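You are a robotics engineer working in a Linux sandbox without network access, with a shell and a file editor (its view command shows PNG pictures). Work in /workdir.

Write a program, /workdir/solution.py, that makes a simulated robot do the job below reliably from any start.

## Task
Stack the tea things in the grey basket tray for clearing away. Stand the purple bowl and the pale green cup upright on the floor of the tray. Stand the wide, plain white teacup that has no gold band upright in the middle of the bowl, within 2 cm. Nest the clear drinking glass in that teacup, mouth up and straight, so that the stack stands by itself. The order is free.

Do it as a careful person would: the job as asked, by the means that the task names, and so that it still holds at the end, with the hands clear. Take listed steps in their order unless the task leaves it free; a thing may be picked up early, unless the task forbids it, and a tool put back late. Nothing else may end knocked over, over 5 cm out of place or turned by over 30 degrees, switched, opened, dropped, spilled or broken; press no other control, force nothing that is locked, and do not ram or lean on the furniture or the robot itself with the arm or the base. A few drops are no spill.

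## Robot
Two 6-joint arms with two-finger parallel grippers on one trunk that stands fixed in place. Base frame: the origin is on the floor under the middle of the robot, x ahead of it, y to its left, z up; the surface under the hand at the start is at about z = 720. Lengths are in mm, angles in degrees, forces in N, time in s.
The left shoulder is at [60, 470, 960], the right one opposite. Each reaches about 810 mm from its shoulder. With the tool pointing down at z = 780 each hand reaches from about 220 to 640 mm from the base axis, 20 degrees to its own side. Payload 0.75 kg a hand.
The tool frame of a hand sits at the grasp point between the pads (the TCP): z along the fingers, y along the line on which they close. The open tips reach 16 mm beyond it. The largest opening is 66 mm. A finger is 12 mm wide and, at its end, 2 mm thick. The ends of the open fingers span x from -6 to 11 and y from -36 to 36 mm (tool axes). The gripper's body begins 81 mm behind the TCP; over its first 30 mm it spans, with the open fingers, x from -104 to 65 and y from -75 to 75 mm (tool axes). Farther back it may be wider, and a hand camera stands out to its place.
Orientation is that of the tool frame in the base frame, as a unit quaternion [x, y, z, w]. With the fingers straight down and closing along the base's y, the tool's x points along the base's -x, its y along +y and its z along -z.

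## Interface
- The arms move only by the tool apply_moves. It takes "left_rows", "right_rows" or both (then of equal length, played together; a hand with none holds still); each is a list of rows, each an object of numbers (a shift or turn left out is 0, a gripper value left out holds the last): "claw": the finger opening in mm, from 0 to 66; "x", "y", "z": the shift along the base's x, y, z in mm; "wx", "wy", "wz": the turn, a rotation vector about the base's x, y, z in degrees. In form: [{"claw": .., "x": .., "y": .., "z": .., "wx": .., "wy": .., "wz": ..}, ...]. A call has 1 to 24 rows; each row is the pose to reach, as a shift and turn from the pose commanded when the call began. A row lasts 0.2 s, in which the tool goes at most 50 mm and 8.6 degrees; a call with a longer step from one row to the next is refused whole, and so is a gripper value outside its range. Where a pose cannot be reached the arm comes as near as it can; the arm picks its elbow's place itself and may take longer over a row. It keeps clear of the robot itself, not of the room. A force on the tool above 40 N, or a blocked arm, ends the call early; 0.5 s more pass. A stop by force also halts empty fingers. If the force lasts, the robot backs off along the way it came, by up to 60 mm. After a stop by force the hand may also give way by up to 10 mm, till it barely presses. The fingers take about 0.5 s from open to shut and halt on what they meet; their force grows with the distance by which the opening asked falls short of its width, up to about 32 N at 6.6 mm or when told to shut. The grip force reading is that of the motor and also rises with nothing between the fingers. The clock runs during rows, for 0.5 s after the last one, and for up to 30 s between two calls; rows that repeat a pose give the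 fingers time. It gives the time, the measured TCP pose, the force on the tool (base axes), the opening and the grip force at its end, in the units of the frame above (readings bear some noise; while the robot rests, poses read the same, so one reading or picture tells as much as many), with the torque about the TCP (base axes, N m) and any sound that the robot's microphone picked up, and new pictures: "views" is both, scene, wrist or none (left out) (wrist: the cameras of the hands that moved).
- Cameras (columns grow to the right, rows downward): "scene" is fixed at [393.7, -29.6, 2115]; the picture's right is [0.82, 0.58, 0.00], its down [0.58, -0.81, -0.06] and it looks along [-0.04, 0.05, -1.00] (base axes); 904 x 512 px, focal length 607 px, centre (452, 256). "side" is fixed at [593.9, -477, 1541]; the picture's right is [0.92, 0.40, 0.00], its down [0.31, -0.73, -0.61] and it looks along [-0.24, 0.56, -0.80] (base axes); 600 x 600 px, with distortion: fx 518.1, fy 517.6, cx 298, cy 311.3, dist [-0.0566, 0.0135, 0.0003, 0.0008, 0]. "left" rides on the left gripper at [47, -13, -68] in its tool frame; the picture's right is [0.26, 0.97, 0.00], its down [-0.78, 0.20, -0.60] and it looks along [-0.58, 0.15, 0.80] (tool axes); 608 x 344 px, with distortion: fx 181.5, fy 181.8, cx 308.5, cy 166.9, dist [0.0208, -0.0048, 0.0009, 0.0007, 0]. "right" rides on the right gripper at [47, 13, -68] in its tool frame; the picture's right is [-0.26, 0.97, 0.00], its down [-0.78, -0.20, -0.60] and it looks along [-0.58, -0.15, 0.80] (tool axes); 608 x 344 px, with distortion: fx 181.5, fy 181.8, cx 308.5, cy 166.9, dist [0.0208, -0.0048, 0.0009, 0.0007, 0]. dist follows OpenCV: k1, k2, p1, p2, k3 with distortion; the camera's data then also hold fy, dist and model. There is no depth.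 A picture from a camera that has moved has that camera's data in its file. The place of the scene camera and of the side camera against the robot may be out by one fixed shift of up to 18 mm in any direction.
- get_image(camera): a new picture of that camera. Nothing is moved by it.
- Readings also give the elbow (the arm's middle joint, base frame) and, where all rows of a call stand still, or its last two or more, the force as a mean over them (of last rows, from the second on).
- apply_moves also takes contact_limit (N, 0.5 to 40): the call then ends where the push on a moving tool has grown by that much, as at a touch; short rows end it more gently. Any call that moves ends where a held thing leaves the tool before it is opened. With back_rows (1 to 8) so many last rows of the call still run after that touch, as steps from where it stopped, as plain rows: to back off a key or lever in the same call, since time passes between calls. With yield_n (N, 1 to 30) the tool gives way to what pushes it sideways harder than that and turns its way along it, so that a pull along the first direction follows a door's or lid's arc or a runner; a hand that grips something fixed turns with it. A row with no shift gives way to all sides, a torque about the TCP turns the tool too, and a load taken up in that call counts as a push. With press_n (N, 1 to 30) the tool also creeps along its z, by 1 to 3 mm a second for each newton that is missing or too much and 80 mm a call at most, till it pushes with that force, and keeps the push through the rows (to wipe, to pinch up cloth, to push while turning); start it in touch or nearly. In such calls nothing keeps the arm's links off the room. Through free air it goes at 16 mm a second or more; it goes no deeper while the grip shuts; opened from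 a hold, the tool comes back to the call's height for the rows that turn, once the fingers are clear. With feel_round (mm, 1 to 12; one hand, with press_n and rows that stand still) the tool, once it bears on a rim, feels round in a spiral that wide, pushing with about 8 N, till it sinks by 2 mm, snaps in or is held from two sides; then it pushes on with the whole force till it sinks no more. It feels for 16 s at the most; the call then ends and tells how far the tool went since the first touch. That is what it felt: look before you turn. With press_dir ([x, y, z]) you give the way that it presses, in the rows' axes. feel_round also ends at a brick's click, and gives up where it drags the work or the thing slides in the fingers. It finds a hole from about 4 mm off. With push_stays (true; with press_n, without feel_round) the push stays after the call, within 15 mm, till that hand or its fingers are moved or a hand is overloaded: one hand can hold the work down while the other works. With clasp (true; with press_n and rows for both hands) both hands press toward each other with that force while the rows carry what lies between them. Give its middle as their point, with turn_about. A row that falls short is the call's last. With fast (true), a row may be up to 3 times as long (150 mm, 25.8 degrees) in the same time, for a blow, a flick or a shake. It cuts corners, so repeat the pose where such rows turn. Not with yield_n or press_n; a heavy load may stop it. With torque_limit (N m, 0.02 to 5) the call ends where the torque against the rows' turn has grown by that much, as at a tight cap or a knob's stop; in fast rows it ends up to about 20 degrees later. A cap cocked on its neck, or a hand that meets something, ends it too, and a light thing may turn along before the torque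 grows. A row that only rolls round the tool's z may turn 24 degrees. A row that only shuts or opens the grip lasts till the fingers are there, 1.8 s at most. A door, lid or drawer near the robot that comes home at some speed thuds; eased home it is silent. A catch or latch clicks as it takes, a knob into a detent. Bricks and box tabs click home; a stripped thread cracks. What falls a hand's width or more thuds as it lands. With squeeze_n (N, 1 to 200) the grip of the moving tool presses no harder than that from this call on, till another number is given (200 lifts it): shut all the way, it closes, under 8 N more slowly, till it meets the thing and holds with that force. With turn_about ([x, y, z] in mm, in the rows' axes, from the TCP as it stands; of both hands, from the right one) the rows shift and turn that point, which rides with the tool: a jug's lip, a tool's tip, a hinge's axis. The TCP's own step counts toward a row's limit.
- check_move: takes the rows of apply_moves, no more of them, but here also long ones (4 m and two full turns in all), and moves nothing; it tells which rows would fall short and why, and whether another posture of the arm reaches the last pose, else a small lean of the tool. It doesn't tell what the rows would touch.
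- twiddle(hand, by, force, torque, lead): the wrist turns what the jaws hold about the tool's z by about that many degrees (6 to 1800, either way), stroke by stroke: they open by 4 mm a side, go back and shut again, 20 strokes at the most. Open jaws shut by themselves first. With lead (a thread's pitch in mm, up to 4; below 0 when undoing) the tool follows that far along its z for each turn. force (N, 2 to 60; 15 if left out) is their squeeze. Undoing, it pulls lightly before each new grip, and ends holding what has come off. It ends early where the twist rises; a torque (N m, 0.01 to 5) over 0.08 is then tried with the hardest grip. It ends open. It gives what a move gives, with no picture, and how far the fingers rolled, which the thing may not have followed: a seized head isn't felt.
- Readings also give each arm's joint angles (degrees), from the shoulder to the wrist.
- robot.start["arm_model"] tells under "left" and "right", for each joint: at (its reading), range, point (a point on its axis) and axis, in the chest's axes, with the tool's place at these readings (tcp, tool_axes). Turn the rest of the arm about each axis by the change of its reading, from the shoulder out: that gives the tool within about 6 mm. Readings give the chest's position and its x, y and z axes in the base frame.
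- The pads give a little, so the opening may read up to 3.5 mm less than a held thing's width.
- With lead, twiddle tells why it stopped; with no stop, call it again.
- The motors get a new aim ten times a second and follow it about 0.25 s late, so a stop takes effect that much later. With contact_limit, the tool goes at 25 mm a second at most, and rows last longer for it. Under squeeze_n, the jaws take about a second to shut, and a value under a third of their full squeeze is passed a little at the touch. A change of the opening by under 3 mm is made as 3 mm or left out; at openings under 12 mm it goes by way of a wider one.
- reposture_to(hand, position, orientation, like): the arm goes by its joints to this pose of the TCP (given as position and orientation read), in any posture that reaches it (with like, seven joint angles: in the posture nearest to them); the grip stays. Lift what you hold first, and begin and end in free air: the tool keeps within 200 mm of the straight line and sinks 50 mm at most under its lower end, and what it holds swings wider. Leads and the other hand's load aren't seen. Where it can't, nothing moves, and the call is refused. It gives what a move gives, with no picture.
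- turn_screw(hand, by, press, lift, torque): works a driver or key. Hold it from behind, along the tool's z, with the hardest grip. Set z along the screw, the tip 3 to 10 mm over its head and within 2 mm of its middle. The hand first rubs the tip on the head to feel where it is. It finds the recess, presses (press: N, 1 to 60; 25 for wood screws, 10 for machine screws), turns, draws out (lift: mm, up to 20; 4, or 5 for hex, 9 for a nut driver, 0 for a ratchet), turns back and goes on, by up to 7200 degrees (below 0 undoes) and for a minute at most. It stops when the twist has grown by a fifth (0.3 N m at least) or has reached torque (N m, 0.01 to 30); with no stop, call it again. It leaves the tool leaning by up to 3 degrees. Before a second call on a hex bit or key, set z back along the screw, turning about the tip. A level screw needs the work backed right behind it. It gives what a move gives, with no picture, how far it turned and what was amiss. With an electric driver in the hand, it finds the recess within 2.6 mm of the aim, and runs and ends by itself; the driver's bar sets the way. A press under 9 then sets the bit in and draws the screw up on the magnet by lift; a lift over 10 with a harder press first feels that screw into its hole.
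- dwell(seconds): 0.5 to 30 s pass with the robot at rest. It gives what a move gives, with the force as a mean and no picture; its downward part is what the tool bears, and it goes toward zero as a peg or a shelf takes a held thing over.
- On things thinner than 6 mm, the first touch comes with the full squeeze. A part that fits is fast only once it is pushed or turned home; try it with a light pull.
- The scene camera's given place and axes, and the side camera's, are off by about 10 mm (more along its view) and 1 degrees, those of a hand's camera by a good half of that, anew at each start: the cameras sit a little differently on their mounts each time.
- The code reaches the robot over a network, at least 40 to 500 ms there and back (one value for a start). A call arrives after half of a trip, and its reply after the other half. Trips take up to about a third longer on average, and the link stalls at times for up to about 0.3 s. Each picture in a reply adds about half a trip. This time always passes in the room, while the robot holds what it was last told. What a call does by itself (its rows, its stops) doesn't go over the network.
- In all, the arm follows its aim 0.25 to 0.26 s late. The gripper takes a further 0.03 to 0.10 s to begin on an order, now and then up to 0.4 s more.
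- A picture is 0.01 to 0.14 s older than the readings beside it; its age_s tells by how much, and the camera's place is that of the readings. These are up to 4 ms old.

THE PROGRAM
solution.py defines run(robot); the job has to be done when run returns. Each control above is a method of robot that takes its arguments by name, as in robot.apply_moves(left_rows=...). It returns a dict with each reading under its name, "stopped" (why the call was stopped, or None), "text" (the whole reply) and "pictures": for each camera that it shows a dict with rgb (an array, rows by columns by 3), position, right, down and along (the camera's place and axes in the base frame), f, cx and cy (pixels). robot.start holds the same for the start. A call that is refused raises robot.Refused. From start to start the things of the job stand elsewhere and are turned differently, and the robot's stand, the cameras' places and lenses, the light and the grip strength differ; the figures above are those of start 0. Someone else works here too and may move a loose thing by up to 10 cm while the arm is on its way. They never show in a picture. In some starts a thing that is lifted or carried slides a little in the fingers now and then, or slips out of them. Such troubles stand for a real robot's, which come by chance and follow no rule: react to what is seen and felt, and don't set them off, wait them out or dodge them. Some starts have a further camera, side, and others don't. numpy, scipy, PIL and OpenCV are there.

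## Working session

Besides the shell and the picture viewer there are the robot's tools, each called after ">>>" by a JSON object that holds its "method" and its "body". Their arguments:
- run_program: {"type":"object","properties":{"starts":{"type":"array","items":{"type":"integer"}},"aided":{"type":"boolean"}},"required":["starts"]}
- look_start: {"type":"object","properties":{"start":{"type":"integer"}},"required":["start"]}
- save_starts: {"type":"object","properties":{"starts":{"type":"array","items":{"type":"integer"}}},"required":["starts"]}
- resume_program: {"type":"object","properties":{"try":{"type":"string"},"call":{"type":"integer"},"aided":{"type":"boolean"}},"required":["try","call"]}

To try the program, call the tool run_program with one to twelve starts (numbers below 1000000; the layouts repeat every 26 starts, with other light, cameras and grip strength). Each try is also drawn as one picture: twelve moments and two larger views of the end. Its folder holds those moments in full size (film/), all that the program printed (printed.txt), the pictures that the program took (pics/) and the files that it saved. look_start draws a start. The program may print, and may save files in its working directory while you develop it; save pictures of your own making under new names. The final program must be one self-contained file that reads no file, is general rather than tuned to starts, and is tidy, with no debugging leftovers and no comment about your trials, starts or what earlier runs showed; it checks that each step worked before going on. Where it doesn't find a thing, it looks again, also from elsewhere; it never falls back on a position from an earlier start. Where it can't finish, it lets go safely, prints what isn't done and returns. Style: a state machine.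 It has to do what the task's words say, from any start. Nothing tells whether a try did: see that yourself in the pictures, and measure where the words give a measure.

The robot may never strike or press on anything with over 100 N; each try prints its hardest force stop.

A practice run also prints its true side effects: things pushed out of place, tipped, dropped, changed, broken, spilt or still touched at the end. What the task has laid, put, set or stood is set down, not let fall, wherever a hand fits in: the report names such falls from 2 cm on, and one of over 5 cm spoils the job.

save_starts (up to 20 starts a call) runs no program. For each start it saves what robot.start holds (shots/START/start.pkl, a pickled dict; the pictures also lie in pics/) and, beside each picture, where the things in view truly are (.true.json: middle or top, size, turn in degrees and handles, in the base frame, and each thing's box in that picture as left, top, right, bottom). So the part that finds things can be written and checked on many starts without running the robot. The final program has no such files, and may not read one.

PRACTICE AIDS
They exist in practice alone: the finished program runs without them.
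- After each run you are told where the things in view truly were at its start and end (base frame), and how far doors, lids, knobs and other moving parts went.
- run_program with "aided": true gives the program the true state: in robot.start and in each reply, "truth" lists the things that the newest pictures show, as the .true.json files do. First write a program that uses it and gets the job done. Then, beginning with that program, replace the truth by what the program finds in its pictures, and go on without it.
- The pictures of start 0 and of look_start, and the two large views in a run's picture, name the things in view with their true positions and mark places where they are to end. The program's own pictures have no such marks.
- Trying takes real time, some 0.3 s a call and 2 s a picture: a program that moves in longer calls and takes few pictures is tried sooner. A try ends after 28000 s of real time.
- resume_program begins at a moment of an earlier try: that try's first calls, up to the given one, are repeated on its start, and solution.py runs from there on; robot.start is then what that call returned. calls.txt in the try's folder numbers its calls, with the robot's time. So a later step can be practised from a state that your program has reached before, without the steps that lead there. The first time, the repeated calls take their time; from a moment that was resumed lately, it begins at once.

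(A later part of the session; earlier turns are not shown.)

```bash
cd /workdir && cat src/p7_plan.py
```

```text
# ---------------------------------------------------------------- planning

BASES = {"bowl": "tray", "cup": "tray", "teacup": "bowl", "glass": "teacup"}
CLAW_TO_TAKE = {"bowl": 40, "cup": 28, "teacup": 30, "glass": 30}
CLAW_TO_LEAVE = {"bowl": 32, "cup": 24, "teacup": 20, "glass": 30}
OFF_CENTRE = {"teacup": 16, "glass": 9}
ANGLES = range(0, 360, 15)


def in_place(world, name):
    """Whether a thing stands upright where the task wants it."""
    base = BASES[name]
    if not {name, base} <= world.known:
        return False
    pose = world.pose(name)
    foot = world.pose(base).into(pose.p)
    if pose.tilt() > 6 or abs(foot[2] - SHAPES[base].seat) > 6:
        return False
    if base != "tray":
        return np.linalg.norm(foot[:2]) < OFF_CENTRE[name]
    return world.inside(pose.p, "tray") and not (name == "cup" and world.inside(pose.p, "bowl"))


def ready(world, base):
    """Whether things may be stood in a base."""
    return base in world.known and (base == "tray" or in_place(world, base) and ready(world, BASES[base]))


def tightness(gap, wanted=12):
    return np.where(gap < 0.5, np.inf, 14 * np.maximum(0, 1 - gap / wanted) ** 2)


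def tray_spots(world):
    """The places, in the tray's frame, where bowl and cup have the most room within easy reach.

    Both arms have to reach the bowl; the cup needs only the arm that is nearest to it.
    """
    tray, frame, arms = SHAPES["tray"], world.pose("tray"), list(world.arms.values())
    grid = np.array(list(product(range(-84, 85, 6), range(-126, 127, 6), [tray.seat])), float)
    spots, costs = {}, {}
    for name, scale in (("bowl", 55), ("cup", 72)):
        if name == "cup" and name in world.known:
            arms = [min(arms, key=lambda arm: arm.distance(world.pose("cup").p))]
        reach = np.max([arm.distance(frame.out(grid)) for arm in arms], 0)
        walls = tray.core + tray.rings[-1, 0] - 2 - np.abs(grid[:, :2]) - SHAPES[name].radius_at(30)
        spots[name], costs[name] = grid, (np.maximum(0, reach - 500) / scale) ** 4 + tightness(walls, 28).sum(1)
        if in_place(world, name):
            spots[name], costs[name] = frame.into(world.pose(name).p)[None], np.zeros(1)
    gaps = cdist(spots["bowl"], spots["cup"]) - SHAPES["bowl"].radius - SHAPES["cup"].radius
    total = costs["bowl"][:, None] + costs["cup"] + tightness(gaps, 32)
    bowl, cup = np.unravel_index(np.argmin(total), total.shape)
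    return {"bowl": spots["bowl"][bowl], "cup": spots["cup"][cup]}


def spot_for(world, name):
    """Where a thing's foot belongs, in its base's frame."""
    return tray_spots(world)[name] if BASES[name] == "tray" else UP * SHAPES[BASES[name]].seat


def goal_pose(world, name, spot, yaw):
    """Where a thing is to stand; the teacup goes a little off the middle, to give its handle room."""
    aside = 6.0 if name == "teacup" else 0.0
    return Pose(world.pose(BASES[name]).out(spot) - heading(yaw) * aside, turn(UP * yaw))


def above(tool):
    """The pose from which the hand comes down to a thing."""
    return tool.at_height(max(CLEAR_Z + 10, tool.p[2] + 90))


def hand_cost(world, arm, name, tool, claw):
    """What speaks against a pose of the hand at a thing, and against the way down to it."""
    strain = arm.strain(above(tool))
    if strain < np.inf:
        strain = (strain + arm.strain(tool)) / 2
    if strain == np.inf:
        return strain
    hand = tool.out(hand_points(claw))
    return strain + tightness(min(world.room(hand - tool.R[:, 2] * back, name) for back in (0, 20)))


def plan_placing(world, arm, name, spot, grip):
    """The cost and the yaw of the best way to set down a thing that is held by this grip."""
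    start, options = arm.joints_for(world.pose(name) @ grip), []
    for yaw in ANGLES:
        goal = goal_pose(world, name, spot, yaw)
        cost = hand_cost(world, arm, name, goal @ grip, CLAW_TO_LEAVE[name])
        if cost < np.inf and name == "cup":
            cost += tightness(world.room(goal.out(SHAPES[name].handle_points), name) - 5)
        if cost < np.inf and start is not None:
            cost += abs(arm.joints_for(goal @ grip)[5] - start[5]) / 100
        options.append((cost, yaw))
    return min(options)


def plan_taking(world, name, spot):
    """The arm and the grip with which a thing is best taken up and set down."""
    shape, pose, claw = SHAPES[name], world.pose(name), CLAW_TO_TAKE[name]
    least, best = np.inf, None
    for pitch, arm, flip in product((0, -18, 18, -32, 32), world.arms.values(), (-1, 1)):
        extra = (pitch / 13) ** 2 + arm.distance(pose.p) / 100
        if extra >= least:
            continue
        grips = [shape.grip(azimuth, flip, pitch) for azimuth in ANGLES]
        costs = [extra + hand_cost(world, arm, name, pose @ grip, claw)
                 + tightness(shape.gap(grip.out(hand_points(claw)), wall=False), 20) for grip in grips]
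        for index in np.argsort(costs)[:6:2]:
            if costs[index] < least:
                total = costs[index] + plan_placing(world, arm, name, spot, grips[index])[0]
                if total < least:
                    least, best = total, (arm, grips[index])
    if best is None:
        raise Trouble("no grip on the %s will do" % shape.label)
    return best


def carry_height(world, name, start, end):
    """How high a thing's foot has to be to pass over all that is near the straight way."""
    way, sweep = between(start, end, 20), max(SHAPES[name].radius, SHAPES[name].handle) + 25
    tops = [pose.p[2] + shape.height for shape, pose in world.others(name)
            if shape.spread(pose.into(way)).min() < max(shape.radius, shape.handle) + sweep]
    return max(tops + [TABLE_Z + 50]) + 22
```

```bash
cd /workdir && cat src/p8_job.py
```

```text
# ------------------------------------------------------- the state machine

class Job:
    """Each state is a method that does one step, checks it and gives the next state.

    name is the thing in work and base what it is being taken to, or None while it is being put back.
    held is its pose in the tool frame for as long as it is in the fingers.
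    """

    ATTEMPTS = 7
    TROUBLES = 30
    LOOKOUTS = ((340, 0, 0), (230, -35, 10), (260, 110, 25), (280, 55, 10), (300, -60, 20), (250, 0, -10))

    def __init__(self, robot):
        self.robot, self.world = robot, World(robot)
        self.attempts, self.setbacks, self.views = dict.fromkeys(BASES, 0), 0, []
        self.name = self.base = self.arm = self.grip = self.held = self.origin = self.spot = self.yaw = None
        self.calibrated = False

    def run(self):
        state, troubles = self.survey, 0
        while state is not None:
            try:
                state = state()
            except (Trouble, self.robot.Refused) as trouble:
                print("%s: %s" % (state.__name__, trouble))
                troubles += 1
                if troubles < self.TROUBLES or self.held is not None:
                    state = self.recover
                else:
                    state = None if state == self.give_up else self.give_up
        for name, base in BASES.items():
            if not (in_place(self.world, name) and ready(self.world, base)):
                print("Not done: the %s does not stand in the %s." % (SHAPES[name].label, SHAPES[base].label))

    # Looking

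    def standing(self):
        return [name for name in SHAPES if self.held is None or name != self.name]

    def look(self):
        """A picture from the working hand; gives the standing things that it confirms."""
        world = self.world
        view = world.view(self.arm.name)
        self.views = [view]
        if self.held is not None:
            world.put(self.name, view.tool @ self.held)
        seen = world.observe(view, [name for name in self.standing()
                                    if np.linalg.norm((world.pose(name).p - view.tool.p)[:2]) < 330])
        if self.held is not None:
            self.held = world.fit_held(view, self.name, self.held)
        return seen

    def look_at(self, name):
        self.world.loosen(name, 3)
        if name not in self.look():
            self.world.mistaken.append(self.world.pose(name).p)
            self.world.known.discard(name)
            raise Trouble("the %s is not where it was" % SHAPES[name].label)

    def look_from(self, arm, point, *place):
        arm.go(arm.lookout(point, *place), claw=52)
        return self.world.view(arm.name)

    def overview(self):
        """Confirm the standing things in the fixed cameras, and search for those that are not there."""
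        world, seen = self.world, set()
        for camera in world.fixed:
            view = world.view(camera)
            confirmed = world.observe(view, self.standing())
            if "tray" in confirmed:
                world.note_grey(view)
            self.views.append(view)
            seen |= confirmed
        for view in self.views:
            view.place(world.belief)
        placed = {name for name in BASES if in_place(world, name)}
        for name in self.standing():
            if name not in seen and (name not in placed or BASES[name] not in placed | seen):
                world.locate(name, self.views)
                placed.discard(name)

    def hunt(self, name):
        """Look for a thing from the hands, all over the table."""
        for (x, y), arm in product(((400, 260), (400, 0), (560, 200), (330, 420)), self.world.arms.values()):
            view = self.look_from(arm, np.array([x, y * HANDS[arm.name], TABLE_Z]), 360, 0, 15)
            self.world.observe(view, SHAPES)
            arm.park()
            if self.world.locate(name, [view]):
                return True
        return False

    # Holding

    def gripping(self):
        return 1.0 < self.arm.opening() < 9.0

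    def hanging(self):
        return self.arm.pose() @ self.held

    def goal(self):
        return self.origin if self.base is None else goal_pose(self.world, self.name, self.spot, self.yaw)

    def bring(self, pose, speed, within=np.inf):
        """Move the held thing to a pose."""
        self.arm.go(pose @ self.held.inverse(), speed, within, about=self.held.p)
        if not self.gripping():
            raise Trouble("the %s has left the fingers" % SHAPES[self.name].label)

    def bring_over(self, goal):
        """Carry the held thing, upright and clear of all else, to above a pose."""
        start = self.hanging().upright()
        middle = (start.p + goal.p) / 2
        first, second = (carry_height(self.world, self.name, end, middle) for end in (start.p, goal.p))
        if start.p[2] < first - 5:
            self.bring(start.at_height(first), 14)
        spins = [self.arm.joints_for(pose @ self.held.inverse()) for pose in (start, goal)]
        if first != second and all(joints is not None for joints in spins):
            halfway = self.arm.true_pose(np.mean(spins, 0))[0] @ self.held
            self.bring(Pose(middle, halfway.upright().R).at_height(max(first, second)), 18)
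            first = second
        self.bring(goal.at_height(max(first, second)), 18)

    def bears(self, pose):
        """Ease the held thing down to a pose; whether it has come to bear on something before."""
        stopped = self.arm.move(pose @ self.held.inverse(), 4)
        return bool(stopped) or self.hanging().p[2] > pose.p[2] + 3

    # States

    def survey(self):
        """Clear the view and find the tray."""
        world = self.world
        world.forget()
        for arm in world.arms.values():
            arm.park()
        if not any(world.locate("tray", [world.view(camera)]) for camera in world.fixed) and not self.hunt("tray"):
            return None
        world.loosen("tray", 20)
        return self.calibrate

    def calibrate(self):
        """Look at the tray from each hand in several postures, to learn how its readings are out."""
        world, self.views = self.world, []
        for arm in world.arms.values():
            views = []
            for place in self.LOOKOUTS:
                if len(views) < 4:
                    view = self.look_from(arm, world.pose("tray").p, *place)
                    world.fit_fingers(view)
                    if world.observe(view, ["tray"]):
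                        world.note_grey(view)
                        views.append(view)
            arm.park()
            if len(views) < 3:
                raise Trouble("the %s hand's camera does not make out the tray" % arm.name)
            self.views += views
        self.calibrated = True
        return self.choose

    def choose(self):
        """See how all stands, and pick the next thing whose base is ready."""
        world = self.world
        for arm in world.arms.values():
            arm.park()
        self.overview()
        for name, base in BASES.items():
            if in_place(world, name) or self.attempts[name] >= self.ATTEMPTS:
                continue
            if base == "tray" or ready(world, base):
                self.name, self.base, self.setbacks = name, base, 0
                self.attempts[name] += 1
                return self.approach if {name, base} <= world.known else self.seek
        return None

    def seek(self):
        """Look from elsewhere for a thing that the fixed cameras do not show."""
        missing = self.name if self.base in self.world.known else self.base
        if not self.hunt(missing):
            self.attempts[self.name] += 3
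            raise Trouble("the %s is nowhere to be seen" % SHAPES[missing].label)
        return self.approach if self.name in self.world.known else self.choose

    def approach(self):
        world, name = self.world, self.name
        self.arm, self.grip = plan_taking(world, name, spot_for(world, name))
        self.arm.go(above(world.pose(name) @ self.grip), claw=CLAW_TO_TAKE[name])
        self.look_at(name)
        for back in (65, 38):
            self.arm.go(world.pose(name) @ self.grip @ Pose(-UP * back), 20, within=4)
            self.look_at(name)
        return self.take

    def take(self):
        world, name, arm = self.world, self.name, self.arm
        arm.go(world.pose(name) @ self.grip, 8)
        self.look_at(name)
        self.origin = world.pose(name)
        if arm.miss(self.origin @ self.grip) > 2.5:
            arm.go(self.origin @ self.grip, 8, within=2.5)
        arm.grip(0)
        self.held = self.grip.inverse()
        if not self.gripping():
            raise Trouble("the fingers have missed the %s" % SHAPES[name].label)
        return self.lift

    def lift(self):
        self.bring(self.hanging().shifted(UP * 25), 7)
        self.look()
        return self.carry

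    def carry(self):
        world, name = self.world, self.name
        if self.base is not None:
            self.spot = spot_for(world, name)
            cost, self.yaw = plan_placing(world, self.arm, name, self.spot, self.held.inverse())
            if cost == np.inf:
                raise Trouble("there is no way to set the %s down" % SHAPES[name].label)
        self.bring_over(self.goal())
        if self.base is not None:
            self.look_at(self.base)
        return self.lower

    def lower(self):
        for height in (SHAPES[self.base or "tray"].height + 8, 35, 12):
            self.bring(self.goal().shifted(UP * height), 10, within=2.5)
            self.look()
        if self.arm.miss(self.goal().shifted(UP * 12) @ self.held.inverse()) > 3:
            self.bring(self.goal().shifted(UP * 12), 8, within=2.5)
        return self.set_down

    def set_down(self):
        goal, label = self.goal(), SHAPES[self.name].label
        if not any(self.bears(goal.shifted(-UP * depth)) for depth in (5, 10, 15, 20)):
            raise Trouble("nothing bears the %s" % label)
        if not self.gripping():
            raise Trouble("the %s has left the fingers" % label)
        if self.hanging().p[2] > goal.p[2] + 7:
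            raise Trouble("the %s rests on something" % label)
        return self.release

    def release(self):
        pose = self.hanging().upright().at_height(self.goal().p[2])
        self.arm.grip(CLAW_TO_LEAVE[self.name])
        if self.gripping():
            raise Trouble("the fingers have not opened")
        self.held = None
        self.world.put(self.name, pose, [2, 2, 1.5, 3, 3, 0] if self.base == "teacup" else [3, 3, 1, 0.5, 0.5, 0])
        self.arm.back_off(45)
        return self.check

    def check(self):
        self.look_at(self.name)
        if self.base is not None and not in_place(self.world, self.name):
            raise Trouble("the %s does not stand as it should" % SHAPES[self.name].label)
        return self.choose

    def recover(self):
        """After a failed step, try on with a thing that is still held; else get the hand clear."""
        if not self.calibrated:
            return self.survey
        if self.held is not None and self.gripping():
            self.setbacks += 1
            return self.regroup if self.setbacks < 5 else self.let_down
        if self.held is not None:
            self.held = None
            self.world.known.discard(self.name)
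        if self.arm is not None and self.arm.pose().p[2] < CLEAR_Z:
            self.arm.back_off(40)
            self.look()
        return self.choose

    def regroup(self):
        """Stand back with the held thing and find its base again; failing that, put the thing back."""
        self.look()
        self.bring_over(self.origin)
        self.look()
        self.overview()
        if self.setbacks > 2 or self.base is not None and not ready(self.world, self.base):
            self.base = None
        return self.carry

    def let_down(self):
        """The last resort: lower the held thing where it is till it bears, and let go."""
        here = self.hanging()
        try:
            any(self.bears(here.at_height(z)) for z in np.arange(here.p[2] - 7, TABLE_Z - 20, -7))
        finally:
            self.held = None
            self.world.known.discard(self.name)
        self.arm.grip(CLAW_TO_LEAVE[self.name])
        return self.recover

    def give_up(self):
        for arm in self.world.arms.values():
            arm.park()
        return None


def run(robot):
    Job(robot).run()
```

```bash
cd /workdir && cat devtools.py mk.py st.py && ls && ls -d */ | head -50
```

```text
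# ---- dev
import pickle, time
np.set_printoptions(precision=1, suppress=True, linewidth=200)
TRACE=[]; OVER=[]; REC=[None]
def tr(*a): TRACE.append('%3d '%(len(REC[0].log)-1)+' '.join(str(x) for x in a))
class Rec:
    def __init__(s, robot):
        s.r=robot; s.start=robot.start; s.Refused=robot.Refused; s.log=[('start',{},robot.start)]; s.truth={}; s.note(robot.start); REC[0]=s
    def note(s,r):
        for o in r.get('truth') or []:
            k={'purple plastic bowl':'bowl','teacup':'teacup','gold-banded cup':'cup','drinking glass':'glass','grey basket tray':'tray'}.get(o['name'])
            if k and 'centre' in o and not (k=='cup' and o['centre'][0]>680): s.truth[k]=o
    def __getattr__(s,name):
        f=getattr(s.r,name)
        def call(**kw):
            try: r=f(**kw)
            except s.Refused as e: s.log.append((name,kw,str(e))); raise
            s.log.append((name,kw,{k:v for k,v in r.items() if k!='arm_model'})); s.note(r); return r
        return call
    def t(s,k):
        o=s.truth.get(k)
        if not o: return ''
        p=np.r_[o['centre'][:2],o['foot_top_z'][0]]-{'teacup':12.5,'cup':14.5}.get(k,0)*heading(o['yaw'])
        return 'TRUE %s tilt %s yaw %s'%(p,o['tilt'],o['yaw'])
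def hook(cls,name,after):
    f=getattr(cls,name)
    def g(s,*a,**k):
        r=f(s,*a,**k); after(s,r,*a,**k); return r
    g.__name__=name; setattr(cls,name,g)
def on_move(s,r,pose,speed=32,*a,**k):
    tr('  move',s.name,pose.p,'v',speed,'err',pose.error_to(s.pose()),'F',np.array(s.world.reply[s.name+'_wrist_force']),'w',s.opening(),'elb %.0f j6 %.0f'%(s.joints()[2],s.joints()[5]),('STOP '+r) if r else '')
hook(Arm,'move',on_move)
_fit=fit
def fit(belief,models,**k):
    r=_fit(belief,models,**k); m=models()
    if m:
        v=next(iter(m.values()))[0].view; pts=[]
        for n,(e,_) in m.items():
            o,st=e.find(3); pts.append(np.c_[e.pixels,(np.abs(o)<1.3)&(st>3)])
        OVER.append((v.index,v.name,np.vstack(pts).astype(np.float32)))
        tr('  fit#%d'%(len(OVER)-1),v.name,' '.join('%s %d/%.2f'%(n,x.count,x.support) for n,x in r.items()))
    return r
SNAPS=[]; JOB=[None]; STATE=['']
def on_view(s,r,camera):
    r.index=len(REC[0].log)-1; j=JOB[0]
    SNAPS.append(dict(i=r.index,camera=camera,state=STATE[0],name=j.name,mean=s.belief.mean.copy(),cov=s.belief.cov.copy(),slot=dict(s.belief.slot),known=set(s.known),
        grey=dict(s.grey),held=None if j.held is None else (j.held.p,j.held.R),grip=None if j.grip is None else (j.grip.p,j.grip.R),truth=dict(REC[0].truth)))
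hook(World,'view',on_view)
hook(World,'locate',lambda s,r,name,views: tr(' locate',name,len(views),r,s.belief[name],REC[0].t(name)))
hook(World,'fit_held',lambda s,r,view,name,held: tr(' held',name,None if r is None else (held.inverse()@r).numbers(),s.belief[name],REC[0].t(name)))
hook(Job,'look_at',lambda s,r,name: tr(' at',name,s.world.belief[name],REC[0].t(name)))
def state(name):
    f=getattr(Job,name)
    def g(s):
        STATE[0]=name; tr('==',name,s.name,'cpu %.0f'%time.process_time())
        try: r=f(s)
        except Exception as e: tr('!! TROUBLE',name,e); raise
        if name=='approach': tr(' grip',s.arm.name,s.grip.p,'pitch %.0f'%(np.arcsin(s.grip.R[2,0])/RAD))
        if name=='calibrate': tr([(s.world.belief[h+' joints'],s.world.belief[h+' mount']) for h in HANDS])
        if name in('release','take','set_down'): tr(' w',s.arm.opening(),REC[0].t(s.name))
        return r
    g.__name__=name; setattr(Job,name,g)
for n in 'survey calibrate choose approach take lift carry lower set_down release check recover seek regroup let_down give_up'.split():
    if hasattr(Job,n): state(n)
def run(robot):
    robot=Rec(robot)
    JOB[0]=Job(robot)
    try: JOB[0].run()
    finally:
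        open('trace.txt','w').write('\n'.join(TRACE)+'\n'); pickle.dump(SNAPS,open('snaps.pkl','wb')); pickle.dump(OVER,open('over.pkl','wb')); pickle.dump(robot.log,open('log.pkl','wb'))
import sys,glob
src=''.join(open(f).read() for f in sorted(glob.glob('/workdir/src/p*.py')))
extra=''.join(open(f).read() for f in sys.argv[1:])
open('/workdir/lib.py','w').write(src)
open('/workdir/solution.py','w').write(src+extra)
"""short report of runs: troubles, motion errors, final truth"""
import sys,glob,re,pickle,numpy as np
def nums(s): return np.array([float(x) for x in s.split()])
for d in sorted(glob.glob('/workdir/runs/%s*'%sys.argv[1]),key=lambda d:(d.split('/')[-1][:3],int(d.split('start')[-1]))):
    T=open(d+'/trace.txt').read().split('\n')
    E=np.array([nums(re.search(r'err \[(.*?)\]',l).group(1)) for l in T if ' move ' in l and ' v 4 ' not in l])
    elb=min(float(re.search(r'elb (\S+)',l).group(1)) for l in T if ' move ' in l)
    F=max(np.linalg.norm(nums(re.search(r' F \[(.*?)\]',l).group(1))) for l in T if ' move ' in l)
    print('#####',d.split('/')[-1],'calls',T[-2][:4],'rms',np.sqrt((E**2).mean(0)).round(1)[:3],'z %.0f..%.0f'%(E[:,2].min(),E[:,2].max()),'elb',elb,'F %.0f'%F,'pitch',[l.split()[-1] for l in T if ' grip ' in l and 'pitch' in l])
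    name=None
    for k,l in enumerate(T):
        if '==' in l: st,name=l.split()[2:4]
        if '!!' in l or re.search(r'locate \w+ \d+ False',l) or 'STOP' in l: print('  ',l[:220])
        if re.search(r'\d  held ',l) and st!='lift':
            c=nums(re.search(r'\[(.*?)\]',l).group(1))
            if np.abs(c).max()>2.5: print('  ',st,l[:170])
    if len(sys.argv)>2:
        for l in T:
            if '==' in l: st,name=l.split()[2:4]
            if st=='check' and ' at ' in l: print('  ',l[:170])
ba.py
cands.pkl
cap.py
devtools.py
e1.py
e2.py
e3.py
e4.py
e5.py
e6.py
e7.py
exp_head.py
fing.pkl
fitdev.py
geo.py
kin.py
lg.py
lib.py
mk.py
mont.py
old
ov.py
pics
replay.py
runs
shot.py
shots
snap.py
solution.py
src
st.py
start0
t1.py
t10.py
t11.py
t12.py
t2.py
t3.py
t4.py
t5.py
t6.py
t7.py
t8.py
t9.py
v
views.pkl
views2.pkl
old/
pics/
runs/
shots/
src/
start0/
v/
```

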